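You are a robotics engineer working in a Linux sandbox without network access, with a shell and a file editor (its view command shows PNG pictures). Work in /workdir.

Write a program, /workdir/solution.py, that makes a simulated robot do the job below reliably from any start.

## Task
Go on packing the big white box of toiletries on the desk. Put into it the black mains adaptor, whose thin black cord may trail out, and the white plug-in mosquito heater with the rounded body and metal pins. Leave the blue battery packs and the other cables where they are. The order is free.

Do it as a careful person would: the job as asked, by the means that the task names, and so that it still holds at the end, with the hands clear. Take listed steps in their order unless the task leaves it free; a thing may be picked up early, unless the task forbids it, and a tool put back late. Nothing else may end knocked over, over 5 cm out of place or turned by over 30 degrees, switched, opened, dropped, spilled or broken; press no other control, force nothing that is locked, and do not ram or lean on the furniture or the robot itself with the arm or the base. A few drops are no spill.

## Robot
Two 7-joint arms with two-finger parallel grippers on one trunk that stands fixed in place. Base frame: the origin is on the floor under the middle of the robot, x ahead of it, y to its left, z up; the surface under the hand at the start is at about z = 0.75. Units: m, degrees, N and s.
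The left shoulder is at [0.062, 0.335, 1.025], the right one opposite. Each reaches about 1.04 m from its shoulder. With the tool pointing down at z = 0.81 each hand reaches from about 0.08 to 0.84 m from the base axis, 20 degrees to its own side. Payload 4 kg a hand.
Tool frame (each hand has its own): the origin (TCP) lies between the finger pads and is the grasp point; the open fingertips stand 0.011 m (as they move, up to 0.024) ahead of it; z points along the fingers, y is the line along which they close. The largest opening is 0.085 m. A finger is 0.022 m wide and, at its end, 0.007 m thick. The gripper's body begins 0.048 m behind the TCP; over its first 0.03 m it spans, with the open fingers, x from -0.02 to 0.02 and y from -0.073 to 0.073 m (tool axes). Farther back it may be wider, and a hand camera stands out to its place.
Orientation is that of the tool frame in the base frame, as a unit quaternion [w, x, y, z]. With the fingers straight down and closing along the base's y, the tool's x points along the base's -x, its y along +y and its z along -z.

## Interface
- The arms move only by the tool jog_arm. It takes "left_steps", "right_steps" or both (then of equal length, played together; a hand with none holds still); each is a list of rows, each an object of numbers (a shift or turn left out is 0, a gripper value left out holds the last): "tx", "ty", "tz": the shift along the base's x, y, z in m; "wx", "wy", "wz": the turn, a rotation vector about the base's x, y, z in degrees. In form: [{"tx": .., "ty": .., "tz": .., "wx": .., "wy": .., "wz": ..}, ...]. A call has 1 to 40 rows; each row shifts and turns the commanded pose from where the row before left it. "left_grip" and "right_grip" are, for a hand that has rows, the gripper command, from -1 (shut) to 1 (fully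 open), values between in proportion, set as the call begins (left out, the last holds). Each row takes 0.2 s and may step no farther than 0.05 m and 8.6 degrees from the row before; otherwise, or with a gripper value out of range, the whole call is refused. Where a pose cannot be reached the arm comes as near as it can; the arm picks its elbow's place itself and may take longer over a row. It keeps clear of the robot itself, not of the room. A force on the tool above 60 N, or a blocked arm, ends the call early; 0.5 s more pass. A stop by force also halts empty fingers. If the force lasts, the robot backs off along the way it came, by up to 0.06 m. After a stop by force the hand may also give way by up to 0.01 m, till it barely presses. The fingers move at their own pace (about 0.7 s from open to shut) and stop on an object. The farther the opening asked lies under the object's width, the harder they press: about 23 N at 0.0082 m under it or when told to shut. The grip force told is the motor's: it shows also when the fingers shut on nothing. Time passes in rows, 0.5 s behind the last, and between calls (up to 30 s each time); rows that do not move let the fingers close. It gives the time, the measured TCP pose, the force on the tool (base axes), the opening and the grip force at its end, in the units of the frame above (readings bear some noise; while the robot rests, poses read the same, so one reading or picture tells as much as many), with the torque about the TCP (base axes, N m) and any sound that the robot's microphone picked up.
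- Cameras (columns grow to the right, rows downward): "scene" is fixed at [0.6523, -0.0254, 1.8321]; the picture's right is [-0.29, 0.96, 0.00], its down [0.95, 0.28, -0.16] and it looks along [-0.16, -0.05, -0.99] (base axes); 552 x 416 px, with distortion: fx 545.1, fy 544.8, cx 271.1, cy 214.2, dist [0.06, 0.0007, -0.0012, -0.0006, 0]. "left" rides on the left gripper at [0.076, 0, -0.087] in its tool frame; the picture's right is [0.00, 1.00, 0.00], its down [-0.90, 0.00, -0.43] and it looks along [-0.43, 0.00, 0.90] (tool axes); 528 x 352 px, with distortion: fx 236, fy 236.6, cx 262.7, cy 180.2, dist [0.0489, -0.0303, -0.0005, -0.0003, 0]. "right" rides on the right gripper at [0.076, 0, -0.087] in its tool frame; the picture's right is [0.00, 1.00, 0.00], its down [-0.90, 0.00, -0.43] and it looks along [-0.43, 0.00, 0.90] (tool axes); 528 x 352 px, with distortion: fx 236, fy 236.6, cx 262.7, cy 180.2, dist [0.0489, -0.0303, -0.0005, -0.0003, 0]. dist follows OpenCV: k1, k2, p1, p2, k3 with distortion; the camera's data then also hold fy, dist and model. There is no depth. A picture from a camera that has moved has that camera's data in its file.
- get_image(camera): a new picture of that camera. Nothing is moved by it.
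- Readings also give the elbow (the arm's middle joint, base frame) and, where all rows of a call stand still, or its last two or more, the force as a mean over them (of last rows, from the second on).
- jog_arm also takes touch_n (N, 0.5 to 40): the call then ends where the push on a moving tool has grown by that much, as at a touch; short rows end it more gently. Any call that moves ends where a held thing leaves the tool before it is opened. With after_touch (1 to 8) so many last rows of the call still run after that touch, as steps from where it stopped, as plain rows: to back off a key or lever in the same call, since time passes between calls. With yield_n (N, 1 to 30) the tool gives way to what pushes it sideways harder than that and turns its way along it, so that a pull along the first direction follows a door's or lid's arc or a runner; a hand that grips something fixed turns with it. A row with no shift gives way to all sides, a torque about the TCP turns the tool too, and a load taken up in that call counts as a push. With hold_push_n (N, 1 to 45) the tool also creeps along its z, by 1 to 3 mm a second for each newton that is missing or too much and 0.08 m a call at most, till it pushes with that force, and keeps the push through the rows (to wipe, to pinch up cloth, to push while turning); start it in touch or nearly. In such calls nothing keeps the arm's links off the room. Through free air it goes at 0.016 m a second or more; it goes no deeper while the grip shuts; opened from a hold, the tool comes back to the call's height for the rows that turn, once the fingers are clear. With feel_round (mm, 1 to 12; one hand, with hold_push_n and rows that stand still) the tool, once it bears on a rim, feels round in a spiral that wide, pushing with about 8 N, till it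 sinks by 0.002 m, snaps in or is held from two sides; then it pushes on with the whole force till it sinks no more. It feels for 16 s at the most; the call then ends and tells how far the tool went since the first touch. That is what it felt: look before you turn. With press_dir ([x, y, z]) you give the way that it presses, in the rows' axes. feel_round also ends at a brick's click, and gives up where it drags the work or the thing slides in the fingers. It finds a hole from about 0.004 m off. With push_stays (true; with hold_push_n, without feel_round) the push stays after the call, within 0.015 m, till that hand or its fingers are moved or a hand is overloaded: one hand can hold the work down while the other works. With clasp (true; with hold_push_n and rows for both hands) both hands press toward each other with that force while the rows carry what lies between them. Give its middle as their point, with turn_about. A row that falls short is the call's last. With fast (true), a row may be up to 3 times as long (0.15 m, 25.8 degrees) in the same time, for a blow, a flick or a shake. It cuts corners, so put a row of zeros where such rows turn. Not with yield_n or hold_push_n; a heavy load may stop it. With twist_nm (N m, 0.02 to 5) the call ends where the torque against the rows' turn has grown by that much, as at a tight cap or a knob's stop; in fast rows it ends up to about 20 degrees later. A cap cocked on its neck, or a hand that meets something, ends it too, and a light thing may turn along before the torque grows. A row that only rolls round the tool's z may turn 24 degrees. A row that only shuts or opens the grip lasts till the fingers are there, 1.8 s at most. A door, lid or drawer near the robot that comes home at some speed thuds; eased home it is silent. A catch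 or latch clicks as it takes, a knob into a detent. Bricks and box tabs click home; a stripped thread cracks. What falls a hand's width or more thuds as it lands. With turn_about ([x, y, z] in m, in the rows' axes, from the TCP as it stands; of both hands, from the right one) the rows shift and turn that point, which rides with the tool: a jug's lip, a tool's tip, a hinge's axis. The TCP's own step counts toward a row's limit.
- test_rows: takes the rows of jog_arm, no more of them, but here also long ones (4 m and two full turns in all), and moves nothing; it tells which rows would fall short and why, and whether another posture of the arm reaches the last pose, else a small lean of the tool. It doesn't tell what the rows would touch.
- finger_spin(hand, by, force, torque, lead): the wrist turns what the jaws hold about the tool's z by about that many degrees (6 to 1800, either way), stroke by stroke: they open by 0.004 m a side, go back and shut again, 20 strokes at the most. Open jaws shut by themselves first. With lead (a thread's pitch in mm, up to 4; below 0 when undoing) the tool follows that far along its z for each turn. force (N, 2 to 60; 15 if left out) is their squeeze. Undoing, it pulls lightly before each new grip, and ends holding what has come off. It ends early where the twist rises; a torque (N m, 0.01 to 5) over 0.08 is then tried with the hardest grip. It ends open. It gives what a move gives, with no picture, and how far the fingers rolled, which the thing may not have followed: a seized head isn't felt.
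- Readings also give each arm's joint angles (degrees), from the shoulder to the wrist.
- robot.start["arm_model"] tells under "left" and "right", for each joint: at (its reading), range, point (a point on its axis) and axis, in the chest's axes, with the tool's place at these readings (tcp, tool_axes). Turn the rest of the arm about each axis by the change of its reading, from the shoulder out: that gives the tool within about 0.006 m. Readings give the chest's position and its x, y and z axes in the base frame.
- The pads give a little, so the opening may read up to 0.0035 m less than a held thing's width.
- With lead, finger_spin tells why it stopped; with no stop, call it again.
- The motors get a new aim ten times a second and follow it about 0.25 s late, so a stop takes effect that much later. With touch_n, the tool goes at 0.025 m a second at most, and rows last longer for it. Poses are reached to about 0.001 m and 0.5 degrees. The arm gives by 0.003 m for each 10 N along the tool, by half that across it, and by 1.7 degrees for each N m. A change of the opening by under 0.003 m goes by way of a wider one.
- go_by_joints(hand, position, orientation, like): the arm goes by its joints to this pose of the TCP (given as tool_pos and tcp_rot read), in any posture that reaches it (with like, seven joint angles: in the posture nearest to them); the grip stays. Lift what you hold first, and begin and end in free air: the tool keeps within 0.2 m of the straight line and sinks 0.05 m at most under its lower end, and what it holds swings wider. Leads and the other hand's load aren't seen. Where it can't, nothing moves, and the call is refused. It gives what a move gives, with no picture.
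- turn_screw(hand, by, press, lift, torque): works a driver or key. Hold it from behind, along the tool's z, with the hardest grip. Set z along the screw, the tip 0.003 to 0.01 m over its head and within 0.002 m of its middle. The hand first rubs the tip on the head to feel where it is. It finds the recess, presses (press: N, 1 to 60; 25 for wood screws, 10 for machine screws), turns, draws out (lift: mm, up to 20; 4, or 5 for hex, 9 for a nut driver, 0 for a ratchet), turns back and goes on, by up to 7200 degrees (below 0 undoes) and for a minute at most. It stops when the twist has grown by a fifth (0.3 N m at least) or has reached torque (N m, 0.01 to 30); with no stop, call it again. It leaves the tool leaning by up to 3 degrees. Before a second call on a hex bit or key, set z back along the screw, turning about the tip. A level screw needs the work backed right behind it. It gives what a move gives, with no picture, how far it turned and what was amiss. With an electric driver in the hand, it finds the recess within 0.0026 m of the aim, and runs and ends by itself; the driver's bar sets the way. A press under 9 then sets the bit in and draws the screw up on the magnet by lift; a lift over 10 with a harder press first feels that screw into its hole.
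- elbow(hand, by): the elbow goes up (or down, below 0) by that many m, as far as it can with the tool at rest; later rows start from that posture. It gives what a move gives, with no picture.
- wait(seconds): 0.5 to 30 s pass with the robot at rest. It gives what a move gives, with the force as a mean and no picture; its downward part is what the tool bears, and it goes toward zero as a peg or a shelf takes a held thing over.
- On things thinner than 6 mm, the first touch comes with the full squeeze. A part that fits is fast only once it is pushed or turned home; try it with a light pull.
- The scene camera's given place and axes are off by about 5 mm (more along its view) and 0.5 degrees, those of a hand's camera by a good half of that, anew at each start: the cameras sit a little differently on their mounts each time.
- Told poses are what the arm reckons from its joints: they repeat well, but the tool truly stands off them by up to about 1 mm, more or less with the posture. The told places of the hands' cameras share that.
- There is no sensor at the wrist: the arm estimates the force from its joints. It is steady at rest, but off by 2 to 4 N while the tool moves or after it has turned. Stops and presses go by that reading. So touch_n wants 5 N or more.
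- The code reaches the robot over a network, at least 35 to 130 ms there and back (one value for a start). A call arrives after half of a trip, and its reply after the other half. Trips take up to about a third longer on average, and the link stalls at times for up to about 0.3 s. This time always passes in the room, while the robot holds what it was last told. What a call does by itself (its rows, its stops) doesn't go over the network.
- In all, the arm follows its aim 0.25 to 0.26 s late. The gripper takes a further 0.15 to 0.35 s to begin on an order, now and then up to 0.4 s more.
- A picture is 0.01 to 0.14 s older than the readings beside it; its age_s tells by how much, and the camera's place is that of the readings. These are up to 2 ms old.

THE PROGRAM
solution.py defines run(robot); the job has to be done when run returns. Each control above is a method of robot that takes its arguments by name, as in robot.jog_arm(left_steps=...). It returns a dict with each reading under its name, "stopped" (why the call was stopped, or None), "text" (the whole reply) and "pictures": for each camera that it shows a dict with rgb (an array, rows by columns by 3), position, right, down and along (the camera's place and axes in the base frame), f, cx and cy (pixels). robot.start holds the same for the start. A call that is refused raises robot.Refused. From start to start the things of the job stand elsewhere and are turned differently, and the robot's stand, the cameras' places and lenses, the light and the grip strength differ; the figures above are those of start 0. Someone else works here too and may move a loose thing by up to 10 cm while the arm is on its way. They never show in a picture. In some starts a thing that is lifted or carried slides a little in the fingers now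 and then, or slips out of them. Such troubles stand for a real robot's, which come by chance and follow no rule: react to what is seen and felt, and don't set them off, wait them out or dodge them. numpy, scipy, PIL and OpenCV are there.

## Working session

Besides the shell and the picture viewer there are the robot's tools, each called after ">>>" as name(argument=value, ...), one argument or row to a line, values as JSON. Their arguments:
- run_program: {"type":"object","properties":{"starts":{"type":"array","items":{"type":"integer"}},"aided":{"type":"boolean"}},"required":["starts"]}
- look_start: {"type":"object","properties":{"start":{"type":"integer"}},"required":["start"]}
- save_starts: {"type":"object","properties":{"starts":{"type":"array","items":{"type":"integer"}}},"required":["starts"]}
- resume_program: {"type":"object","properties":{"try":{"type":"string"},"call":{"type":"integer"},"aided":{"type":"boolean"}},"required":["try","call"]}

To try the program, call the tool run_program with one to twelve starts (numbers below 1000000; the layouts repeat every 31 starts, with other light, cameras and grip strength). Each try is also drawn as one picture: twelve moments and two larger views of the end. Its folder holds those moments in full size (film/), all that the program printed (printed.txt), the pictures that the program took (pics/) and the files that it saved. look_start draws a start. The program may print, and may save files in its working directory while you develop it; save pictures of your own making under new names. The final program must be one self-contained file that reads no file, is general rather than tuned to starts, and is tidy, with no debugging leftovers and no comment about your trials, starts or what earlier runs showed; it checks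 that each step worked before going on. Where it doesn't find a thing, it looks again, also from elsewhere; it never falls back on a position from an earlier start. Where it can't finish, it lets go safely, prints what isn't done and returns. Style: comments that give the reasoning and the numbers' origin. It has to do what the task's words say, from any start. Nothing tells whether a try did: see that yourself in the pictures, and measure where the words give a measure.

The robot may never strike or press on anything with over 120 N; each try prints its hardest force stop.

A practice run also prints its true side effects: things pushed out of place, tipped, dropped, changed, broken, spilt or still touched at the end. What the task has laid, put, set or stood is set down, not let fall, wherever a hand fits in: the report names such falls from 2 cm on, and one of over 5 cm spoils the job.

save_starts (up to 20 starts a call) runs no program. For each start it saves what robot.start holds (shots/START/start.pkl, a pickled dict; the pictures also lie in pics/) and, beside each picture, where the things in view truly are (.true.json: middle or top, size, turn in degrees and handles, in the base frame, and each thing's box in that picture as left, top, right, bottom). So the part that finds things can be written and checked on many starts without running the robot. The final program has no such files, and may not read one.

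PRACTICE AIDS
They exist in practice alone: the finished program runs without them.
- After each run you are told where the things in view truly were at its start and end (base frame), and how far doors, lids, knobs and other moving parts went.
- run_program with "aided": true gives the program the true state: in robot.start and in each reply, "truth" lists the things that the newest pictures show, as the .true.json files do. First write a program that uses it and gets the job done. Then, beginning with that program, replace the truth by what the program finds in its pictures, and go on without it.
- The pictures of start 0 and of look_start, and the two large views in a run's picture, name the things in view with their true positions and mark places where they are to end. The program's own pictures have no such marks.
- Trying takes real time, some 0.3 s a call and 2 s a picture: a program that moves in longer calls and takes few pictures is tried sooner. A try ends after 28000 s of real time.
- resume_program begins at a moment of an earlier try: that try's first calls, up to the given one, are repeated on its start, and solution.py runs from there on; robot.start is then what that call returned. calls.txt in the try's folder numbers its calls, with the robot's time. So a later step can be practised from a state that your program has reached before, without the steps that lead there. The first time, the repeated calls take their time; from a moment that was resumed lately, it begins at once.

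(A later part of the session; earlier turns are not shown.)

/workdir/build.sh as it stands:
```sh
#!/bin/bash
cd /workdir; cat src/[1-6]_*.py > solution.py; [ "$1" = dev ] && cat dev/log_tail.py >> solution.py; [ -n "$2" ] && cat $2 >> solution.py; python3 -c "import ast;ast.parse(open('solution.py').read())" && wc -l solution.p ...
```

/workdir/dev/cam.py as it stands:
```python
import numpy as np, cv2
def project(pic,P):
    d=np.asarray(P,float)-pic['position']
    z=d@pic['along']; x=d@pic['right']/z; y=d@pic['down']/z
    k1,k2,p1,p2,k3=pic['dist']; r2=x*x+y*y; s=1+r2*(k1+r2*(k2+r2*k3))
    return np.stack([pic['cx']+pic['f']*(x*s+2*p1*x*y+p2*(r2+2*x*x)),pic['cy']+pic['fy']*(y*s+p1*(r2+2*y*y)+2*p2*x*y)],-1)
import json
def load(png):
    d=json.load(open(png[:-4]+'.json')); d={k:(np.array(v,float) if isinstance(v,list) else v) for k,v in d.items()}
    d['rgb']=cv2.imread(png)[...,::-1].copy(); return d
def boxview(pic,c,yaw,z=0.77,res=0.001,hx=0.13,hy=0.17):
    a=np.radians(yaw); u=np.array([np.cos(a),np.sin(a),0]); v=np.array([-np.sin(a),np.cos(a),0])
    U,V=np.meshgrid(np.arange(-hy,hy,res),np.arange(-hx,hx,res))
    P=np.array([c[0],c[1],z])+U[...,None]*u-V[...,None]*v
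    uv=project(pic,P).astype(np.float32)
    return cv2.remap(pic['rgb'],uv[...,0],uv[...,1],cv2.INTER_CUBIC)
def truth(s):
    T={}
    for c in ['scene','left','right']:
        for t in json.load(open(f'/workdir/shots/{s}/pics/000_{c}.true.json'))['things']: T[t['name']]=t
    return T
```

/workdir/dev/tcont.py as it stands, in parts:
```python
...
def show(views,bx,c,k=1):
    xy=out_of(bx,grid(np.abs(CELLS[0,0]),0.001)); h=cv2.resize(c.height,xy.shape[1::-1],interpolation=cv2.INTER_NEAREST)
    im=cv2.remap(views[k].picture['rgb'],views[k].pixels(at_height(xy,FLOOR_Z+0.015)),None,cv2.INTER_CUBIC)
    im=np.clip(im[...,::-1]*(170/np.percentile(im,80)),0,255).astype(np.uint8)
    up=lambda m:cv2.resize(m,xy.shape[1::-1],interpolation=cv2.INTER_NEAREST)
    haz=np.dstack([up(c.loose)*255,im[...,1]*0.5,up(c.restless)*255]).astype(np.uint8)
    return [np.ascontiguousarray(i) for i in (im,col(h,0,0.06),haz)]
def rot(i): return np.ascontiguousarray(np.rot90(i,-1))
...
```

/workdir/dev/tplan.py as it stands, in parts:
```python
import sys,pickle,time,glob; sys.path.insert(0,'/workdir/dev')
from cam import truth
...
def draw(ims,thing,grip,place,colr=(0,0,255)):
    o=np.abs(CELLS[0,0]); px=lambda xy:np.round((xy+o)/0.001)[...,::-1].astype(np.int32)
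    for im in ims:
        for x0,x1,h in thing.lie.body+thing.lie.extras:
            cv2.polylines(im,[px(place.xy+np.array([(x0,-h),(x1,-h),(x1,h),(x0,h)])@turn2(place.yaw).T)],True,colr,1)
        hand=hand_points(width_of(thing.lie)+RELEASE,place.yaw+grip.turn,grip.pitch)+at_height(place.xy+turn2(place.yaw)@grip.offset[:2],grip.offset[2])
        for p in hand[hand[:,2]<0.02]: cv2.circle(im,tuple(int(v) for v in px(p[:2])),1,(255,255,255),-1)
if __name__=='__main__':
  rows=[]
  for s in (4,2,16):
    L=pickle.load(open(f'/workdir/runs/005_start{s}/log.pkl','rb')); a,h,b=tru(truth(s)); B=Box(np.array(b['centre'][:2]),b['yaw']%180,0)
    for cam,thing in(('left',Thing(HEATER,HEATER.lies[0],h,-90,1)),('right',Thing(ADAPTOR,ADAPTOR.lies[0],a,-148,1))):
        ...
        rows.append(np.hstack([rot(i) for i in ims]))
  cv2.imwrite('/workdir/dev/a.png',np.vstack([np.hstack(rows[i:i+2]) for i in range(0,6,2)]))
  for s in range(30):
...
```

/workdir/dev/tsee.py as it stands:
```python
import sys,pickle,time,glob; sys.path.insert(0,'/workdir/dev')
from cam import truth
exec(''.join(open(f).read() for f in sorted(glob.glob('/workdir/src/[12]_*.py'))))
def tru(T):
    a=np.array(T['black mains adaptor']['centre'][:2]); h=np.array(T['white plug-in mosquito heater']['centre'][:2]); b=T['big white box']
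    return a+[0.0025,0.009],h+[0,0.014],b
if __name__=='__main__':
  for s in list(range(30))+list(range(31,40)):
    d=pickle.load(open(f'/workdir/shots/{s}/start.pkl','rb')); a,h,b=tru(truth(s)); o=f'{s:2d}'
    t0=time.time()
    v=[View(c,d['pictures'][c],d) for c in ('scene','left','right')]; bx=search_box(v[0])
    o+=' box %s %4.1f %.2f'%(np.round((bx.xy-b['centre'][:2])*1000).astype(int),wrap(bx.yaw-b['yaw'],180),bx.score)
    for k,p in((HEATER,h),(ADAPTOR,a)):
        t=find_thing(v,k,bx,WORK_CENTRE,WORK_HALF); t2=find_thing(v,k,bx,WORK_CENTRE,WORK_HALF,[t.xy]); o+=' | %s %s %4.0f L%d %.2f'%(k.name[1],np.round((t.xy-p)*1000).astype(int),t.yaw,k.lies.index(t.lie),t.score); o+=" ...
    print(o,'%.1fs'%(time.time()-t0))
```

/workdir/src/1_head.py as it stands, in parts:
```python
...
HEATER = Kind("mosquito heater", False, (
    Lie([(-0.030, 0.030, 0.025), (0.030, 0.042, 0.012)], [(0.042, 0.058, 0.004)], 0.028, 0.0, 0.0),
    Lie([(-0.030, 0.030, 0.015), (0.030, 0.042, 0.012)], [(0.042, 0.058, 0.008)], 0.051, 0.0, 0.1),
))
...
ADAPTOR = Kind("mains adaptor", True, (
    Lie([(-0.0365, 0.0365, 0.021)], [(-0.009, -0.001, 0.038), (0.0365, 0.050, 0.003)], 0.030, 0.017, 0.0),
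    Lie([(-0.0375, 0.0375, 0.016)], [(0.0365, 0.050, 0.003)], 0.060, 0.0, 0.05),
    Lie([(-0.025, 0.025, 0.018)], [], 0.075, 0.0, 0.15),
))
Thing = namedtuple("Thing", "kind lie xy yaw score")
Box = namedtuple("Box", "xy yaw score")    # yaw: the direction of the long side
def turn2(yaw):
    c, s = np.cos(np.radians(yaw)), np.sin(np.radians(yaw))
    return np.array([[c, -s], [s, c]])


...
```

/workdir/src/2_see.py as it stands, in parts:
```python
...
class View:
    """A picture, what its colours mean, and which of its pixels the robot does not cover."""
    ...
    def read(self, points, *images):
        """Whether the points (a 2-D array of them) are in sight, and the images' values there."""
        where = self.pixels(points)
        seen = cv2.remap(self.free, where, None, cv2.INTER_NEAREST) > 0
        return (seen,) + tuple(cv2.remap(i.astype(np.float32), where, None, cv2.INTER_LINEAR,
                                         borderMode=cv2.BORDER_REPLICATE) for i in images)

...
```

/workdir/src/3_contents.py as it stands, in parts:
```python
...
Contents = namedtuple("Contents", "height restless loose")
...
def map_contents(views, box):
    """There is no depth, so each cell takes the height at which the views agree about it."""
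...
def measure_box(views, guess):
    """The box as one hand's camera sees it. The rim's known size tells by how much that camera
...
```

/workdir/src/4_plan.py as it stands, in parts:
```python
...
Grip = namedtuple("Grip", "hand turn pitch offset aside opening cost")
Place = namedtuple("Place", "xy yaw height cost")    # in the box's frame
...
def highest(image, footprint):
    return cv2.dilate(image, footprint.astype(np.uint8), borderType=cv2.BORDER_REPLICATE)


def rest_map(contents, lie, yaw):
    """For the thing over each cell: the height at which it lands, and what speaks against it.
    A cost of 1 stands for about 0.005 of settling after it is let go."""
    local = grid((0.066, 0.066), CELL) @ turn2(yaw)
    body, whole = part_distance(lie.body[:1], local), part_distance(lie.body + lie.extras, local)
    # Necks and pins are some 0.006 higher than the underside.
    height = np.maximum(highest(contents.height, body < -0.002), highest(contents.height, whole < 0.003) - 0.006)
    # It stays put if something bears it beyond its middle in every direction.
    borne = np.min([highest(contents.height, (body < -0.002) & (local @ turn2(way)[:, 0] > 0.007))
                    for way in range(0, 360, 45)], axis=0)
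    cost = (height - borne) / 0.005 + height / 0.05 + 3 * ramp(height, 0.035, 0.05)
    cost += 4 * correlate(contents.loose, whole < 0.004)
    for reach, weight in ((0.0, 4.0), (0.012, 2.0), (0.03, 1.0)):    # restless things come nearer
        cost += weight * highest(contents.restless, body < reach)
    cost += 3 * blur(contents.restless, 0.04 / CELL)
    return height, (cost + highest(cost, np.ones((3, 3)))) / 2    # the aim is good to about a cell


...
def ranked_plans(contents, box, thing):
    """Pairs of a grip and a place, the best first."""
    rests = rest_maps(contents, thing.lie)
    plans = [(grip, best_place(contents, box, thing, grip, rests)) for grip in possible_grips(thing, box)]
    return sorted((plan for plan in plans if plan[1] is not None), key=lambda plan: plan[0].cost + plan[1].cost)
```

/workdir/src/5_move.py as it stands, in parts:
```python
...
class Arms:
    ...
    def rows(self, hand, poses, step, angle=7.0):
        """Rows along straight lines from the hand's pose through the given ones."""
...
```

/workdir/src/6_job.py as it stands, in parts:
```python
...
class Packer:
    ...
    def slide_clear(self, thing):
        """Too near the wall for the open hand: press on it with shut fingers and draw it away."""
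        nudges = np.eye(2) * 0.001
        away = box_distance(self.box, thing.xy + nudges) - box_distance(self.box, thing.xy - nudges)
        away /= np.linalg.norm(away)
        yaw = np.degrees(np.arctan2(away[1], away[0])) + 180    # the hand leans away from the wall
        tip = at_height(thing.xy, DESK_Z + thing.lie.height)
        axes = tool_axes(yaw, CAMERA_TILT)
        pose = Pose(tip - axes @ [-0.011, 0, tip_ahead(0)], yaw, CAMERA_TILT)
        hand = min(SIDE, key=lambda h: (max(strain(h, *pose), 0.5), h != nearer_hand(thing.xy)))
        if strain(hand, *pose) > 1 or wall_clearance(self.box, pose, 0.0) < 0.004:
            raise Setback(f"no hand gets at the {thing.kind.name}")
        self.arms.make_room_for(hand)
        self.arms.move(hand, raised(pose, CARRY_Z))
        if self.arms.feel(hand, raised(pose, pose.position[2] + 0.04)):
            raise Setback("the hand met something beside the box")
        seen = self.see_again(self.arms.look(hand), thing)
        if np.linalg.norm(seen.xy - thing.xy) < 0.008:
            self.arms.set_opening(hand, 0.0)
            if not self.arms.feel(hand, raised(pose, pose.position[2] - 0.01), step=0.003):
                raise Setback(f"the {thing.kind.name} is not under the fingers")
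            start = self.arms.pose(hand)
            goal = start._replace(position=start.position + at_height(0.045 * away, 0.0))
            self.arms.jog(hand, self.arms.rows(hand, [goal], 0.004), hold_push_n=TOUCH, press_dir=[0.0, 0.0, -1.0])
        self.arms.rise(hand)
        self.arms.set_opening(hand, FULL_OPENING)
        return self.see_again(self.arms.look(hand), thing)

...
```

```bash
cd /workdir; cut -c1-260 runs/007_start16/printed.txt | head -105
```

```text
      4.8 l move<park<find_on_desk                 [0.3799 0.4395 1.0996] y130 p35 w0.0853 g0 F[-0.1, 1.4, 4.6] 
      9.6 r move<park<find_on_desk                 [ 0.3809 -0.4394  1.1006] y-130 p35 w0.0853 g0 F[0.4, 0.2, 1.1] 
   pic 0 scene find_on_desk<try_packing<run
   pic 1 left find_on_desk<try_packing<run
   pic 2 right find_on_desk<try_packing<run
 * search_box Box([ 0.736 -0.042] 90.3 s=0.86)
 * box Box([ 0.736 -0.042] 90.3 s=0.86) True
 * find_thing Thing(mosquito heater L0 [0.533 0.122] -88 s=0.74)
     16.3 l move<look_from_above<find_on_desk      [0.5015 0.1221 0.9586] y180 p25 w0.0853 g0 F[0.0, 3.1, 4.1] 
   pic 3 left look_from_above<find_on_desk<try_packing
 * box Box([ 0.7265 -0.039 ] 90.1 s=0.54) True
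 * find_thing Thing(mosquito heater L0 [0.531 0.123] -90 s=0.89)
     21.1 l move<park<make_room_for                [0.3803 0.4407 1.0999] y130 p35 w0.0853 g0 F[-0.3, 3.4, 4.0] 
     25.4 r move<look_from_above<inspect_box       [ 0.7238 -0.0387  0.9692] y-180 p25 w0.0853 g0 F[0.6, -1.7, 1.2] 
   pic 4 right look_from_above<inspect_box<try_packing
 * box Box([ 0.7355 -0.041 ] 90.5 s=0.94) True
     26.8 r move<look_from_above<inspect_box       [0.6832 0.0188 0.9689] y-180 p25 w0.0853 g0 F[1.1, -0.6, 1.0] 
   pic 5 right look_from_above<inspect_box<try_packing
     28.1 r move<look_from_above<inspect_box       [ 0.6836 -0.0416  0.969 ] y-180 p25 w0.0853 g0 F[2.5, -0.4, 0.0] 
   pic 6 right look_from_above<inspect_box<try_packing
     29.6 r move<look_from_above<inspect_box       [ 0.683  -0.1014  0.9696] y-180 p25 w0.0853 g0 F[1.7, 0.0, -0.3] 
   pic 7 right look_from_above<inspect_box<try_packing
 * measure_box Box([ 0.7353 -0.041 ] 90.5 s=0.94)
 * map_contents Contents
 * ranked_plans [[Grip(right t0 p40 aside 0.000 open 0.074 c=0.38), Place([ 0.09  -0.033] 150 h=0.026 c=0.87)], [Grip(right t0 p25 aside 0.000 open 0.074 c=0.00), Place([ 0.09  -0.033] 150 h=0.026 c=1.36)], [Grip(left t0 p40 aside 0.000 open 0.074 c=0.38), Pla
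 * can_follow True
 * choose [Grip(right t0 p40 aside 0.000 open 0.074 c=0.38), Place([ 0.09  -0.033] 150 h=0.026 c=0.87)]
     36.0 r move<go_down_to<pick_up                [0.5309 0.1157 0.9398] y-90 p40 w0.0853 g0 F[1.5, 0.5, -1.0] 
     37.3 r set_opening<go_down_to<pick_up         [0.5308 0.1158 0.9398] y-90 p40 w0.0743 g0 F[1.2, 0.3, -1.0] 
   pic 8 right go_down_to<pick_up<try_packing
 * box Box([ 0.7338 -0.0405] 91.8 s=0.11) False
   pic 9 scene check_box<see_again<go_down_to
 * search_box Box([ 0.736  -0.0415] 90.1 s=0.86)
 * box Box([ 0.736  -0.0415] 90.1 s=0.86) True
 * find_thing Thing(mosquito heater L0 [0.529 0.124] -90 s=0.87)
     39.6 r move<go_down_to<pick_up                [0.5289 0.1168 0.9399] y-90 p40 w0.0743 g0 F[2.3, 0.5, -1.4] 
     45.0 r feel<go_down_to<pick_up                [0.5287 0.1163 0.8217] y-90 p40 w0.0743 g0 F[-0.8, -2.0, 1.3] 
   pic 10 right go_down_to<pick_up<try_packing
 * box Box([ 0.7353 -0.041 ] 84.6 s=0.00) False
   pic 11 scene check_box<see_again<go_down_to
 * search_box Box([ 0.736  -0.0415] 90.1 s=0.84)
 * box Box([ 0.736  -0.0415] 90.1 s=0.84) True
 * find_thing Thing(mosquito heater L0 [0.53  0.124] -90 s=0.77)
     47.2 r move<go_down_to<pick_up                [0.53   0.1163 0.8222] y-90 p40 w0.0743 g0 F[-0.9, -1.8, 1.4] 
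     49.6 r feel<go_down_to<pick_up                [0.53   0.1161 0.7777] y-90 p40 w0.0743 g0 F[-0.8, 0.2, 1.7] 
     51.6 r set_opening<pick_up<try_packing        [0.5302 0.116  0.7775] y-90 p40 w0.0508 g34 F[-0.7, 0.5, 0.7] 
     53.2 r move<rise<pick_up                      [0.5305 0.1157 0.8083] y-90 p40 w0.0508 g35 F[0.0, 0.8, -0.9] 
     55.2 r move<rise<pick_up                      [0.5301 0.1166 0.94  ] y-90 p40 w0.0508 g34 F[0.0, 0.4, -2.7] 
 * pick_up [Thing(mosquito heater L0 [0.53  0.124] -90 s=0.77), Grip(right t0 p40 aside 0.000 open 0.074 c=0.38), Place([ 0.09  -0.033] 150 h=0.026 c=0.87)]
     57.4 r move<put_in<try_packing                [0.7634 0.0418 0.94  ] y-120 p40 w0.0504 g34 F[-1.0, 0.0, 0.0] 
   pic 12 right put_in<try_packing<run
 * box Box([ 0.7333 -0.038 ] 90.5 s=0.97) True
     58.6 r move<put_in<try_packing                [0.7618 0.045  0.9398] y-119 p40 w0.0504 g34 F[-1.1, 0.2, 0.2] 
     64.0 r feel<lower<put_in                      [0.7614 0.0455 0.8218] y-119 p40 w0.0504 g34 F[1.2, 0.2, 0.2] 
     67.3 r feel<lower<put_in                      [0.7619 0.0456 0.8033] y-119 p40 w0.0504 g34 F[-0.5, 0.2, 1.2] stopped in row 13 (right hand): the force on the tool changed by as much as was asked; the commanded pose now lies on the row's li
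     68.5 r set_opening<let_go<put_in              [0.7618 0.0456 0.8033] y-120 p40 w0.0624 g0 F[-1.1, 0.8, -0.3] 
     70.1 r move<rise<let_go                       [0.7619 0.0455 0.8335] y-119 p40 w0.0624 g0 F[-0.9, 0.9, -1.6] 
     71.9 r move<rise<let_go                       [0.7615 0.0454 0.9401] y-119 p40 w0.0624 g0 F[-0.7, 0.1, -1.7] 
 * put_in Place([ 0.09  -0.033] 150 h=0.026 c=0.87)
     73.3 r set_opening<free_hands<try_packing     [0.7615 0.0454 0.9399] y-119 p40 w0.0853 g0 F[-0.7, 0.0, -1.4] 
     76.0 r move<look_from_above<inspect_box       [ 0.7301 -0.0385  0.9689] y-180 p25 w0.0853 g0 F[-1.1, 1.3, -0.1] 
   pic 13 right look_from_above<inspect_box<try_packing
 * box Box([ 0.7353 -0.041 ] 90.5 s=0.96) True
     77.4 r move<look_from_above<inspect_box       [0.6832 0.0197 0.9688] y-180 p25 w0.0853 g0 F[0.4, -1.3, 0.2] 
   pic 14 right look_from_above<inspect_box<try_packing
     78.7 r move<look_from_above<inspect_box       [ 0.6836 -0.0414  0.9693] y-180 p25 w0.0853 g0 F[-0.2, 0.9, 0.4] 
   pic 15 right look_from_above<inspect_box<try_packing
     80.2 r move<look_from_above<inspect_box       [ 0.6832 -0.1011  0.9693] y-180 p25 w0.0853 g0 F[-2.0, -0.6, 0.7] 
   pic 16 right look_from_above<inspect_box<try_packing
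 * measure_box Box([ 0.7353 -0.0413] 90.5 s=0.94)
 * map_contents Contents
 * heap_grew True
The mosquito heater lies in the box.
     85.7 r move<park<find_on_desk                 [ 0.3798 -0.4393  1.0994] y-130 p35 w0.0853 g0 F[0.1, 1.5, 0.5] 
   pic 17 scene find_on_desk<try_packing<run
   pic 18 left find_on_desk<try_packing<run
   pic 19 right find_on_desk<try_packing<run
 * search_box Box([ 0.736  -0.0415] 90.3 s=0.90)
 * box Box([ 0.736  -0.0415] 90.3 s=0.90) True
 * find_thing Thing(mains adaptor L0 [ 0.517 -0.183] -148 s=0.70)
     90.2 r move<look_from_above<find_on_desk      [ 0.4841 -0.1831  0.9589] y-180 p25 w0.0853 g0 F[-1.1, -1.0, 1.2] 
   pic 20 right look_from_above<find_on_desk<try_packing
 * box Box([ 0.7328 -0.0413] 90.5 s=0.47) True
 * find_thing Thing(mains adaptor L0 [ 0.52  -0.183] -148 s=0.89)
 * ranked_plans [[Grip(right t0 p25 aside 0.000 open 0.066 c=0.04), Place([0.024 0.033] 180 h=0.022 c=4.75)], [Grip(right t0 p10 aside 0.000 open 0.066 c=0.38), Place([0.024 0.033] 180 h=0.022 c=5.13)], [Grip(left t0 p25 aside 0.000 open 0.066 c=0.38), Place([
 * can_follow True
 * choose [Grip(right t0 p25 aside 0.000 open 0.066 c=0.04), Place([0.024 0.033] 180 h=0.022 c=4.75)]
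     93.3 r move<go_down_to<pick_up                [ 0.5013 -0.1954  0.941 ] y-148 p25 w0.0853 g0 F[-1.1, 0.2, -0.3] 
     94.7 r set_opening<go_down_to<pick_up         [ 0.5012 -0.1954  0.941 ] y-148 p25 w0.0664 g0 F[-0.8, 0.2, -0.6] 
   pic 21 right go_down_to<pick_up<try_packing
 * box Box([ 0.7333 -0.0393] 89.9 s=0.40) False
   pic 22 scene check_box<see_again<go_down_to
 * search_box Box([ 0.736  -0.0415] 90.1 s=0.91)
 * box Box([ 0.736  -0.0415] 90.1 s=0.91) True
 * find_thing Thing(mains adaptor L0 [ 0.518 -0.181] -148 s=0.87)
     96.9 r move<go_down_to<pick_up                [ 0.4985 -0.1931  0.9406] y-148 p25 w0.0664 g0 F[-0.2, -0.3, -0.8] 
    102.3 r feel<go_down_to<pick_up                [ 0.4988 -0.1932  0.8254] y-148 p25 w0.0664 g0 F[0.0, 1.3, 1.9] 
   pic 23 right go_down_to<pick_up<try_packing
 * box Box([ 0.7328 -0.0413] 84.6 s=0.00) False
   pic 24 scene check_box<see_again<go_down_to
 * search_box Box([ 0.736  -0.0415] 90.3 s=0.91)
 * box Box([ 0.736  -0.0415] 90.3 s=0.91) True
 * find_thing Thing(mains adaptor L0 [ 0.518 -0.181] -148 s=0.80)
    104.5 r move<go_down_to<pick_up                [ 0.4985 -0.1932  0.8251] y-148 p25 w0.0664 g0 F[0.4, 1.0, 1.1] 
    107.1 r feel<go_down_to<pick_up                [ 0.4986 -0.1929  0.7791] y-148 p25 w0.0664 g0 F[-0.6, 0.2, 0.7] 
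```

View /workdir/runs/007_start16/film.png

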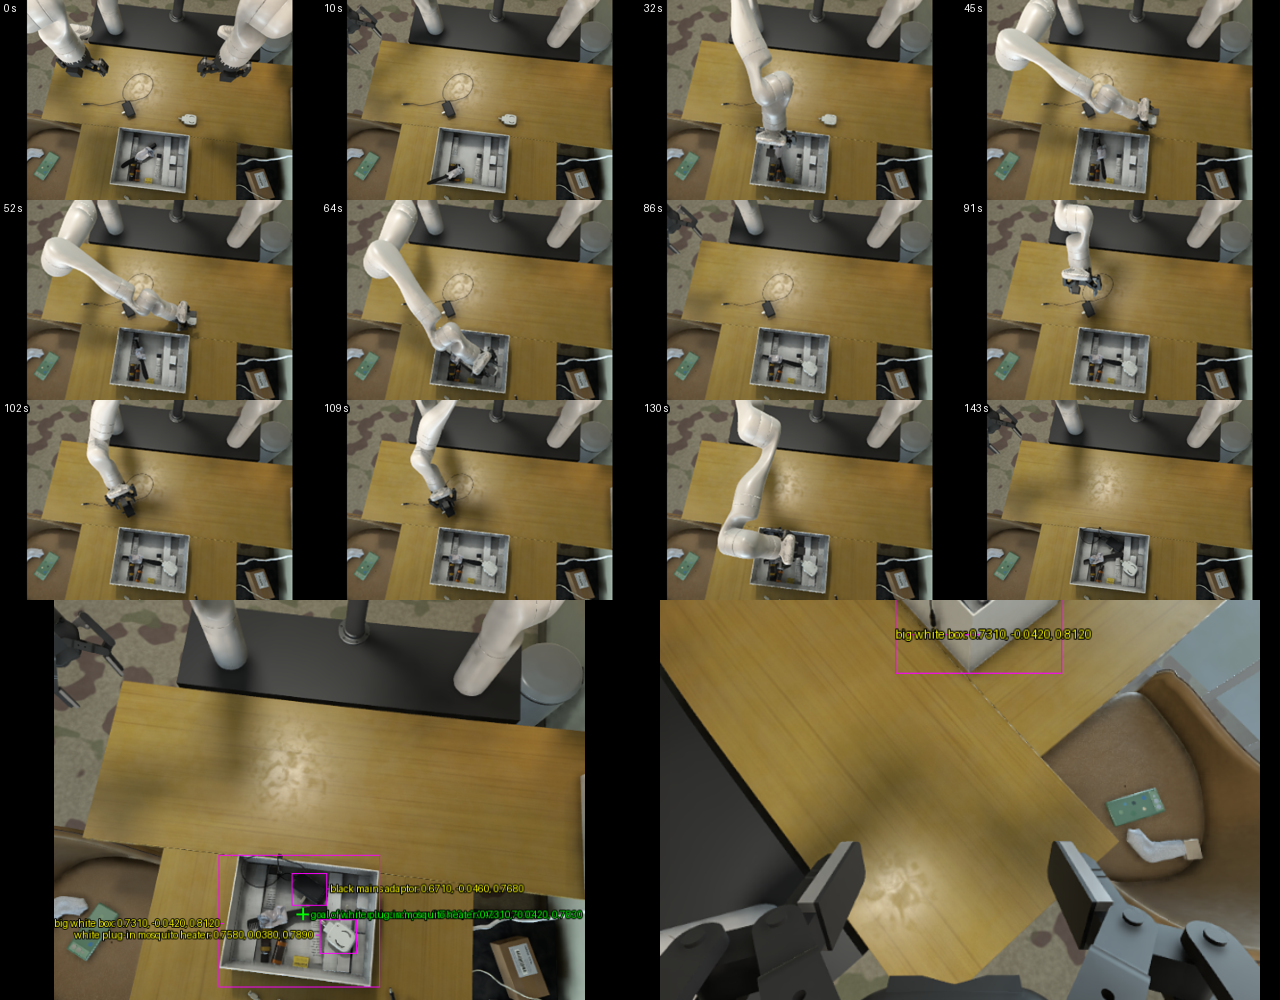

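```bash
cd /workdir; sed -i 's/    yaw = np.degrees(np.arctan2(away\[1\], away\[0\])) + 180    # the hand/    yaw = np.degrees(np.arctan2(away[1], away[0]))    # the hand/' src/6_job.py; grep -n "arctan2(away" src/6_job.py
cat > dev/ev.py <<'E'
# usage: ev.py [-r] RUN... : the maps of each inspection with the place chosen after it (-r: recomputed)
import sys,pickle,time,glob; sys.path.insert(0,'/workdir/dev')
exec(''.join(open(f).read() for f in sorted(glob.glob('/workdir/src/[1-6]_*.py'))))
from tcont import show,rot
from tplan import draw
def thing_of(d):
    k=HEATER if d['kind']==HEATER.name else ADAPTOR
    return Thing(k,k.lies[d['lie']],d['xy'],d['yaw'],d['score'])
def inspections(run):
    L=pickle.load(open(run+'/log.pkl','rb')); E=pickle.load(open(run+'/events.pkl','rb')); out=[]
    for i,(n,k,r) in enumerate(E):
        if n=='measure_box': bx=Box(**r)
        if n=='map_contents':
            views=[View(e['cam'],e['pic'],e['state']) for e in L[k-4:k]]
            nxt=None
            for n2,k2,r2 in E[i+1:]:
                if n2=='map_contents': break
                if n2=='pick_up': nxt=[thing_of(r2[0]),Grip(**r2[1]),Place(**r2[2])]
                if n2=='put_in' and nxt: nxt[2]=Place(**r2)
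            out.append((views,bx,r,nxt))
    return out
if __name__=='__main__':
    redo='-r' in sys.argv; rows=[]
    for run in [a for a in sys.argv[1:] if a[0]!='-']:
        row=[]
        I=inspections(run)
        for j,(views,bx,r,nxt) in enumerate(I[:2]+I[-1:] if len(I)>2 else I):
            bx=measure_box(views,bx); c=map_contents(views,bx) if redo else Contents(**r)
            ims=show(views,bx,c,2)
            if nxt:
                draw(ims,*nxt)
                if redo:
                    P=ranked_plans(c,bx,nxt[0]); draw(ims,nxt[0],*P[0],(0,255,255)); print(run,P[0][1])
            ims=[rot(i) for i in ims]
            cv2.putText(ims[0],run[-11:]+(' %.1f'%nxt[2].cost if nxt else ''),(3,14),0,0.5,(0,0,255),1)
            row+=ims if j<2 else ims[:1]
        while len(row)<7: row.append(row[0]*0)
        rows.append(np.hstack(row))
    im=np.vstack(rows); cv2.imwrite('/workdir/dev/a.png',cv2.resize(im,None,fx=0.9,fy=0.9,interpolation=cv2.INTER_AREA))
E
python3 dev/ev.py runs/007_start16 runs/007_start11
```

```text
108:        yaw = np.degrees(np.arctan2(away[1], away[0]))    # the hand leans away from the wall
```

View /workdir/dev/a.png

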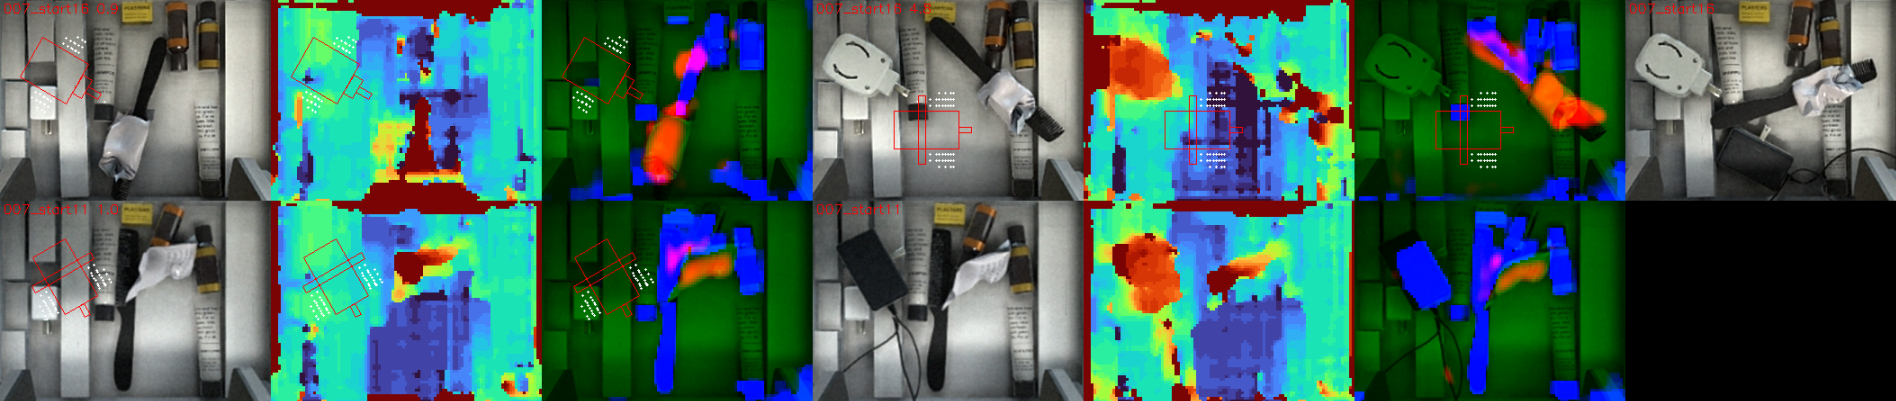

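```bash
cd /workdir; python3 - <<'E'
s=open('src/4_plan.py').read()
s=s.replace("""    # It stays put if something bears it beyond its middle in every direction.
    borne = np.min([highest(contents.height, (body < -0.002) & (local @ turn2(way)[:, 0] > 0.007))
""","""    # It stays put if something bears it beyond its middle in every direction. The map draws
    # things up to two cells too wide, which is taken off here.
    solid = cv2.erode(contents.height, cv2.getStructuringElement(cv2.MORPH_ELLIPSE, (5, 5)))
    borne = np.min([highest(solid, (body < -0.002) & (local @ turn2(way)[:, 0] > 0.005))
""")
open('src/4_plan.py','w').write(s)
E
python3 dev/ev.py -r runs/007_start16 runs/007_start11; ./build.sh dev
```

```text
runs/007_start16 Place(xy=array([ 0.09 , -0.033]), yaw=150, height=0.026000000536441803, cost=1.4734877157211304)
runs/007_start16 Place(xy=array([0.03 , 0.027]), yaw=180, height=0.02199999988079071, cost=4.868486013083999)
runs/007_start11 Place(xy=array([ 0.078, -0.027]), yaw=120, height=0.024000000208616257, cost=0.9986556975046793)
1015 solution.py
```

>>> run_program(
  starts=[11,6,5,2],
)

```text
start 11: the program ran to its end; ended at 182 s after 104 calls; force stops 0; side effects: none; picture: runs/008_start11/film.png
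truly, at the start (base frame, m): black mains adaptor middle [0.564, -0.144, 0.765], turned -92.0 degrees; big white box middle [0.753, 0.053, 0.812], turned -91.0 degrees; white plug-in mosquito heater middle [0.58, 0.158, 0.764], turned -90.0 degrees; black cord of the mains adaptor middle [0.474, -0.147, 0.756]
truly, at the end (base frame, m): black mains adaptor middle [0.763, -0.032, 0.792], turned -91.0 degrees; big white box middle [0.753, 0.053, 0.812], turned -91.0 degrees; white plug-in mosquito heater middle [0.771, 0.126, 0.789], turned -97.0 degrees
truly, parts that move: red switch of the socket block turns from -12 (shut) to 12 (open) degrees: -12 at the start, -12 to -12 on the way, -12 at the end
e force on the tool changed by as much as was asked; the commanded pose now lies on the row's lin
    149.4 l move<rise<put_in                       [0.7476 0.1155 0.9164] y209 p25 w0.0433 g42 F[-1.1, -0.2, -0.3] 
    150.5 l move<rise<put_in                       [0.7472 0.1167 0.9401] y209 p25 w0.0433 g42 F[-2.0, 0.9, -1.1] 
    153.9 l move<put_in<try_packing                [ 0.7619 -0.0151  0.9394] y119 p25 w0.0433 g42 F[-2.4, 1.5, 1.1] 
   pic 30 left put_in<try_packing<run
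 * box Box([0.7538 0.0558] 89.6 s=1.00) True
    155.1 l move<put_in<try_packing                [ 0.7626 -0.0143  0.9403] y119 p25 w0.0433 g42 F[-1.1, 0.0, 0.3] 
    160.3 l feel<lower<put_in                      [ 0.7625 -0.0139  0.8255] y120 p25 w0.0433 g42 F[-1.7, 1.3, 1.0] 
    163.2 l feel<lower<put_in                      [ 0.7633 -0.0149  0.8116] y120 p25 w0.0433 g42 F[-0.3, -0.4, 0.1] stopped in row 11 (left hand): the force on the tool changed by as much as was asked; the commanded pose now lies on the row's lin
    164.4 l set_opening<let_go<put_in              [ 0.7629 -0.0141  0.8113] y120 p25 w0.0559 g0 F[-0.7, -2.2, -0.7] 
    166.0 l move<rise<let_go                       [ 0.7627 -0.0137  0.8417] y120 p25 w0.0559 g0 F[1.2, -0.5, -2.9] 
    167.7 l move<rise<let_go                       [ 0.7624 -0.0147  0.9404] y120 p25 w0.0559 g0 F[-1.7, -1.5, -1.6] 
 * put_in Place([-0.09  -0.021] 30 h=0.028 c=10.18)
    169.1 l set_opening<free_hands<try_packing     [ 0.7628 -0.0141  0.9403] y120 p26 w0.0851 g0 F[-0.8, -1.4, -0.3] 
    171.7 l move<look_from_above<inspect_box       [0.752  0.0552 0.9686] y180 p25 w0.0851 g0 F[-0.7, -1.7, -1.3] 
   pic 31 left look_from_above<inspect_box<try_packing
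 * box Box([0.7528 0.0548] 89.4 s=0.93) True
    173.2 l move<look_from_above<inspect_box       [ 0.7006 -0.0051  0.969 ] y180 p25 w0.0851 g0 F[0.8, -1.7, 1.4] 
   pic 32 left look_from_above<inspect_box<try_packing
    174.6 l move<look_from_above<inspect_box       [0.701  0.0549 0.9697] y180 p25 w0.0851 g0 F[-0.2, -2.0, -1.1] 
   pic 33 left look_from_above<inspect_box<try_packing
    176.1 l move<look_from_above<inspect_box       [0.7003 0.1151 0.9679] y180 p25 w0.0851 g0 F[-0.9, -1.1, -2.1] 
   pic 34 left look_from_above<inspect_box<try_packing
 * measure_box Box([0.7515 0.0545] 89.3 s=0.93)
 * map_contents Contents
 * heap_grew True
The mains adaptor lies in the box.
    181.5 l move<park<run                          [0.3794 0.4399 1.1005] y130 p35 w0.0851 g0 F[2.8, -1.7, -0.7]

start 6: the program ran to its end; ended at 163 s after 97 calls; force stops 0; side effects: none; picture: runs/008_start6/film.png
truly, at the start (base frame, m): black mains adaptor middle [0.514, -0.094, 0.765], turned -92.0 degrees; big white box middle [0.714, 0.233, 0.812], turned -88.0 degrees; white plug-in mosquito heater middle [0.53, 0.208, 0.764], turned -90.0 degrees; black cord of the mains adaptor middle [0.424, -0.097, 0.756]; barrel plug of the mains adaptor middle [0.512, -0.303, 0.754], turned -169.0 degrees; white carton of cotton pads middle [0.639, 0.365, 0.762], turned -88.0 degrees; cap of the body lotion tube middle [0.62, 0.146, 0.767], turned -87.0 degrees; cap of the shampoo tube middle [0.698, 0.266, 0.767], turned -89.0 degrees; white usb charger middle [0.7, 0.33, 0.766], turned 1.0 degrees; white tube of body lotion middle [0.673, 0.149, 0.76], turned -87.0 degrees; slim white toothbrush carton middle [0.714, 0.299, 0.762], turned -88.0 degrees; black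 comb middle [0.704, 0.244, 0.755], turned -92.0 degrees; flat white carton of floss middle [0.704, 0.367, 0.758], turned -88.0 degrees; white tube of shampoo middle [0.755, 0.268, 0.76], turned -89.0 degrees; pale pouch with a shower cap middle [0.736, 0.05, 0.756]
truly, at the end (base frame, m): black mains adaptor middle [0.715, 0.197, 0.774], turned 69.0 degrees; big white box middle [0.714, 0.233, 0.812], turned -88.0 degrees; white plug-in mosquito heater middle [0.731, 0.312, 0.789], turned -73.0 degrees; white carton of cotton pads middle [0.639, 0.365, 0.762], turned -88.0 degrees
          [ 0.506  -0.0895  0.8097] y32 p25 w0.0432 g30 F[-1.1, -0.7, -2.2] 
    133.3 l move<rise<pick_up                      [ 0.5059 -0.09    0.9403] y32 p25 w0.0432 g30 F[0.5, 0.1, -2.1] 
 * pick_up [Thing(mains adaptor L0 [ 0.515 -0.084] -148 s=0.78), Grip(left t180 p25 aside 0.000 open 0.066 c=0.10), Place([-0.03   0.009] 195 h=0.006 c=1.59)]
    136.3 l move<put_in<try_packing                [0.7083 0.191  0.9402] y107 p25 w0.0429 g29 F[-1.7, -3.0, -1.6] 
   pic 29 left put_in<try_packing<run
 * box Box([0.712  0.2302] 92.2 s=0.86) True
    137.4 l move<put_in<try_packing                [0.7071 0.1886 0.9395] y108 p25 w0.0429 g30 F[-1.4, -1.1, -0.8] 
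    143.6 l feel<lower<put_in                      [0.7076 0.1886 0.8023] y107 p25 w0.0429 g29 F[1.1, 0.2, 1.4] 
    146.1 l feel<lower<put_in                      [0.708  0.1895 0.7909] y107 p25 w0.0429 g30 F[0.1, -0.7, -1.5] stopped in row 10 (left hand): the force on the tool changed by as much as was asked; the commanded pose now lies on the row's lin
    147.3 l set_opening<let_go<put_in              [0.7071 0.1889 0.791 ] y107 p25 w0.0552 g0 F[0.2, -1.6, -1.9] 
    148.8 l move<rise<let_go                       [0.7076 0.1891 0.8211] y107 p25 w0.0552 g0 F[-0.2, -1.3, -2.4] 
    150.6 l move<rise<let_go                       [0.7067 0.1895 0.9397] y107 p25 w0.0552 g0 F[-0.7, -0.7, -0.8] 
 * put_in Place([-0.03   0.009] 195 h=0.006 c=1.59)
    152.0 l set_opening<free_hands<try_packing     [0.7067 0.1896 0.9397] y107 p25 w0.0851 g0 F[-0.2, -1.2, -1.7] 
    154.9 l move<look_from_above<inspect_box       [0.7103 0.2298 0.9699] y180 p25 w0.0851 g0 F[-0.3, -2.0, -2.4] 
   pic 30 left look_from_above<inspect_box<try_packing
 * box Box([0.7095 0.2362] 92.2 s=0.70) True
    156.2 l move<look_from_above<inspect_box       [0.6571 0.1766 0.9688] y180 p25 w0.0851 g0 F[1.4, -2.0, -2.3] 
   pic 31 left look_from_above<inspect_box<try_packing
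    157.5 l move<look_from_above<inspect_box       [0.6576 0.2357 0.9691] y180 p25 w0.0851 g0 F[-0.4, -2.5, -3.0] 
   pic 32 left look_from_above<inspect_box<try_packing
    158.7 l move<look_from_above<inspect_box       [0.6571 0.2968 0.9696] y180 p25 w0.0851 g0 F[-0.3, -2.4, -2.5] 
   pic 33 left look_from_above<inspect_box<try_packing
 * measure_box Box([0.7127 0.2312] 92.2 s=0.76)
 * map_contents Contents
 * heap_grew True
The mains adaptor lies in the box.
    163.2 l move<park<run                          [0.3798 0.4394 1.0995] y130 p35 w0.0851 g0 F[1.5, -1.5, -1.6]

start 5: the program ran to its end; ended at 154 s after 96 calls; force stops 0; side effects: night light on the floor; picture: runs/008_start5/film.png
truly, at the start (base frame, m): black mains adaptor middle [0.564, -0.094, 0.765], turned -92.0 degrees; big white box middle [0.772, 0.017, 0.812], turned -96.0 degrees; white plug-in mosquito heater middle [0.58, 0.208, 0.764], turned -90.0 degrees; black cord of the mains adaptor middle [0.474, -0.097, 0.756]; barrel plug of the mains adaptor middle [0.562, -0.303, 0.754], turned -169.0 degrees; cap of the body lotion tube middle [0.667, -0.057, 0.767], turned -95.0 degrees
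truly, at the end (base frame, m): black mains adaptor middle [0.796, 0.033, 0.768], turned -38.0 degrees; big white box middle [0.773, 0.023, 0.812], turned -96.0 degrees; white plug-in mosquito heater middle [0.773, -0.04, 0.772], turned -60.0 degrees
 [ 0.5467 -0.095   0.8092] y-148 p25 w0.0429 g29 F[-1.7, 0.3, -1.9] 
    125.5 r move<rise<pick_up                      [ 0.5465 -0.0952  0.9401] y-148 p25 w0.0432 g28 F[1.5, 0.2, 0.0] 
 * pick_up [Thing(mains adaptor L0 [ 0.567 -0.083] -148 s=0.59), Grip(right t0 p25 aside 0.000 open 0.066 c=0.00), Place([ 0.024 -0.027] 120 h=0.012 c=2.19)]
    127.7 r move<put_in<try_packing                [0.7789 0.0306 0.9392] y-156 p25 w0.0429 g29 F[0.1, -0.5, -0.5] 
   pic 27 right put_in<try_packing<run
 * box Box([0.7708 0.0232] 84.4 s=0.92) True
    128.8 r move<put_in<try_packing                [0.7792 0.0355 0.9405] y-155 p25 w0.0432 g29 F[0.7, -1.0, -0.2] 
    134.8 r feel<lower<put_in                      [0.7793 0.0353 0.8079] y-156 p25 w0.0432 g29 F[0.8, -0.4, -0.4] 
    137.2 r feel<lower<put_in                      [0.7795 0.0349 0.7978] y-156 p25 w0.0432 g28 F[-0.9, 0.3, 1.4] stopped in row 9 (right hand): the force on the tool changed by as much as was asked; the commanded pose now lies on the row's lin
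    138.3 r set_opening<let_go<put_in              [0.7795 0.0359 0.797 ] y-155 p25 w0.0551 g0 F[-1.8, 1.3, 0.7] 
    139.9 r move<rise<let_go                       [0.779  0.0356 0.8275] y-155 p25 w0.0551 g0 F[-0.5, 2.0, -1.4] 
    141.7 r move<rise<let_go                       [0.7796 0.0359 0.9401] y-155 p25 w0.0551 g0 F[-0.3, 0.8, 0.1] 
 * put_in Place([ 0.024 -0.027] 120 h=0.012 c=2.19)
    143.0 r set_opening<free_hands<try_packing     [0.7796 0.0357 0.9401] y-155 p25 w0.0853 g0 F[0.4, 1.7, 0.9] 
    144.6 r move<look_from_above<inspect_box       [0.7687 0.0233 0.9692] y-180 p25 w0.0853 g0 F[-0.3, 1.7, 0.1] 
   pic 28 right look_from_above<inspect_box<try_packing
 * box Box([0.7708 0.0227] 84.4 s=0.97) True
    145.9 r move<look_from_above<inspect_box       [0.7187 0.0833 0.9688] y-180 p25 w0.0853 g0 F[-1.5, 2.1, -0.6] 
   pic 29 right look_from_above<inspect_box<try_packing
    147.1 r move<look_from_above<inspect_box       [0.7187 0.0224 0.9691] y-180 p25 w0.0853 g0 F[-0.8, 0.5, -0.6] 
   pic 30 right look_from_above<inspect_box<try_packing
    148.3 r move<look_from_above<inspect_box       [ 0.7188 -0.0371  0.9689] y-180 p25 w0.0853 g0 F[0.0, 1.5, 1.0] 
   pic 31 right look_from_above<inspect_box<try_packing
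 * measure_box Box([0.7718 0.0227] 84.4 s=0.91)
 * map_contents Contents
 * heap_grew True
The mains adaptor lies in the box.
    154.3 r move<park<run                          [ 0.3798 -0.4404  1.1   ] y-130 p35 w0.0853 g0 F[0.4, 1.5, 0.6]

start 2: the program ran to its end; ended at 147 s after 88 calls; force stops 0; side effects: none; picture: runs/008_start2/film.png
truly, at the start (base frame, m): black mains adaptor middle [0.514, -0.144, 0.765], turned -92.0 degrees; big white box middle [0.745, 0.031, 0.812], turned -84.0 degrees; white plug-in mosquito heater middle [0.53, 0.158, 0.764], turned -90.0 degrees; white carton of cotton pads middle [0.66, 0.156, 0.762], turned -84.0 degrees; black cord of the mains adaptor middle [0.424, -0.147, 0.756]; flat white carton of floss middle [0.725, 0.163, 0.758], turned -84.0 degrees; white usb charger middle [0.723, 0.127, 0.766], turned 5.0 degrees
truly, at the end (base frame, m): black mains adaptor middle [0.719, 0.088, 0.797], turned -156.0 degrees; big white box middle [0.782, 0.012, 0.816], turned -72.0 degrees; white plug-in mosquito heater middle [0.803, 0.096, 0.79], turned -96.0 degrees; red switch of the socket block middle [0.33, 0.705, 0.778], turned to -12.0 degrees (shut -12.0, open 12.0)
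truly, parts that move: red switch of the socket block turns from -12 (shut) to 12 (open) degrees: -12 at the start, -12 to -12 on the way, -12 at the end
      [ 0.5092 -0.1395  0.9397] y32 p10 w0.0432 g33 F[1.1, 0.0, -0.9] 
 * pick_up [Thing(mains adaptor L0 [ 0.522 -0.131] -148 s=0.63), Grip(left t180 p10 aside 0.000 open 0.066 c=0.61), Place([0.06  0.039] 240 h=0.020 c=2.62)]
    120.5 l move<put_in<try_packing                [0.7149 0.0783 0.9399] y156 p10 w0.0432 g32 F[3.0, -0.4, -2.4] 
   pic 26 left put_in<try_packing<run
 * box Box([0.7447 0.0315] 95.8 s=0.76) True
    121.7 l move<put_in<try_packing                [0.7123 0.0812 0.9395] y156 p10 w0.0432 g32 F[3.7, -2.3, -2.6] 
    127.2 l feel<lower<put_in                      [0.7132 0.0812 0.8171] y156 p10 w0.0428 g32 F[0.0, -0.4, 0.3] 
    128.9 l feel<lower<put_in                      [0.7133 0.0804 0.8123] y156 p10 w0.0428 g33 F[1.8, -0.1, 0.7] stopped in row 5 (left hand): the force on the tool changed by as much as was asked; the commanded pose now lies on the row's line
    130.1 l set_opening<let_go<put_in              [0.7129 0.082  0.812 ] y156 p10 w0.0553 g0 F[1.6, -1.8, 0.0] 
    131.6 l move<rise<let_go                       [0.7126 0.0813 0.8422] y156 p10 w0.0553 g0 F[0.3, 0.9, -1.4] 
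    133.2 l move<rise<let_go                       [0.7127 0.0819 0.94  ] y156 p9 w0.0553 g0 F[0.9, 0.4, -1.6] 
 * put_in Place([0.06  0.039] 240 h=0.020 c=2.62)
    134.6 l set_opening<free_hands<try_packing     [0.7128 0.0819 0.9401] y156 p9 w0.0851 g0 F[1.5, 1.0, -2.2] 
    136.4 l move<look_from_above<inspect_box       [0.743  0.0308 0.9693] y180 p25 w0.0851 g0 F[1.8, 0.3, 0.5] 
   pic 27 left look_from_above<inspect_box<try_packing
 * box Box([0.7587 0.016 ] 97.2 s=0.19) False
   pic 28 scene check_box<inspect_box<try_packing
 * search_box Box([0.783 0.003] 108.7 s=0.72)
 * box Box([0.783 0.003] 108.7 s=0.72) True
    138.6 l move<look_from_above<inspect_box       [ 0.7307 -0.0566  0.9679] y180 p25 w0.0851 g0 F[1.7, 0.7, -1.0] 
   pic 29 left look_from_above<inspect_box<try_packing
    139.8 l move<look_from_above<inspect_box       [0.7315 0.0034 0.97  ] y180 p25 w0.0851 g0 F[0.2, -2.6, -1.0] 
   pic 30 left look_from_above<inspect_box<try_packing
    141.3 l move<look_from_above<inspect_box       [0.7305 0.0628 0.969 ] y180 p25 w0.0851 g0 F[0.4, 0.3, -1.6] 
   pic 31 left look_from_above<inspect_box<try_packing
 * measure_box Box([0.7815 0.0122] 108.5 s=0.77)
 * map_contents Contents
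 * heap_grew True
The mains adaptor lies in the box.
    146.9 l move<park<run                          [0.3802 0.4396 1.1002] y130 p35 w0.0851 g0 F[1.9, -1.3, 0.2]
```

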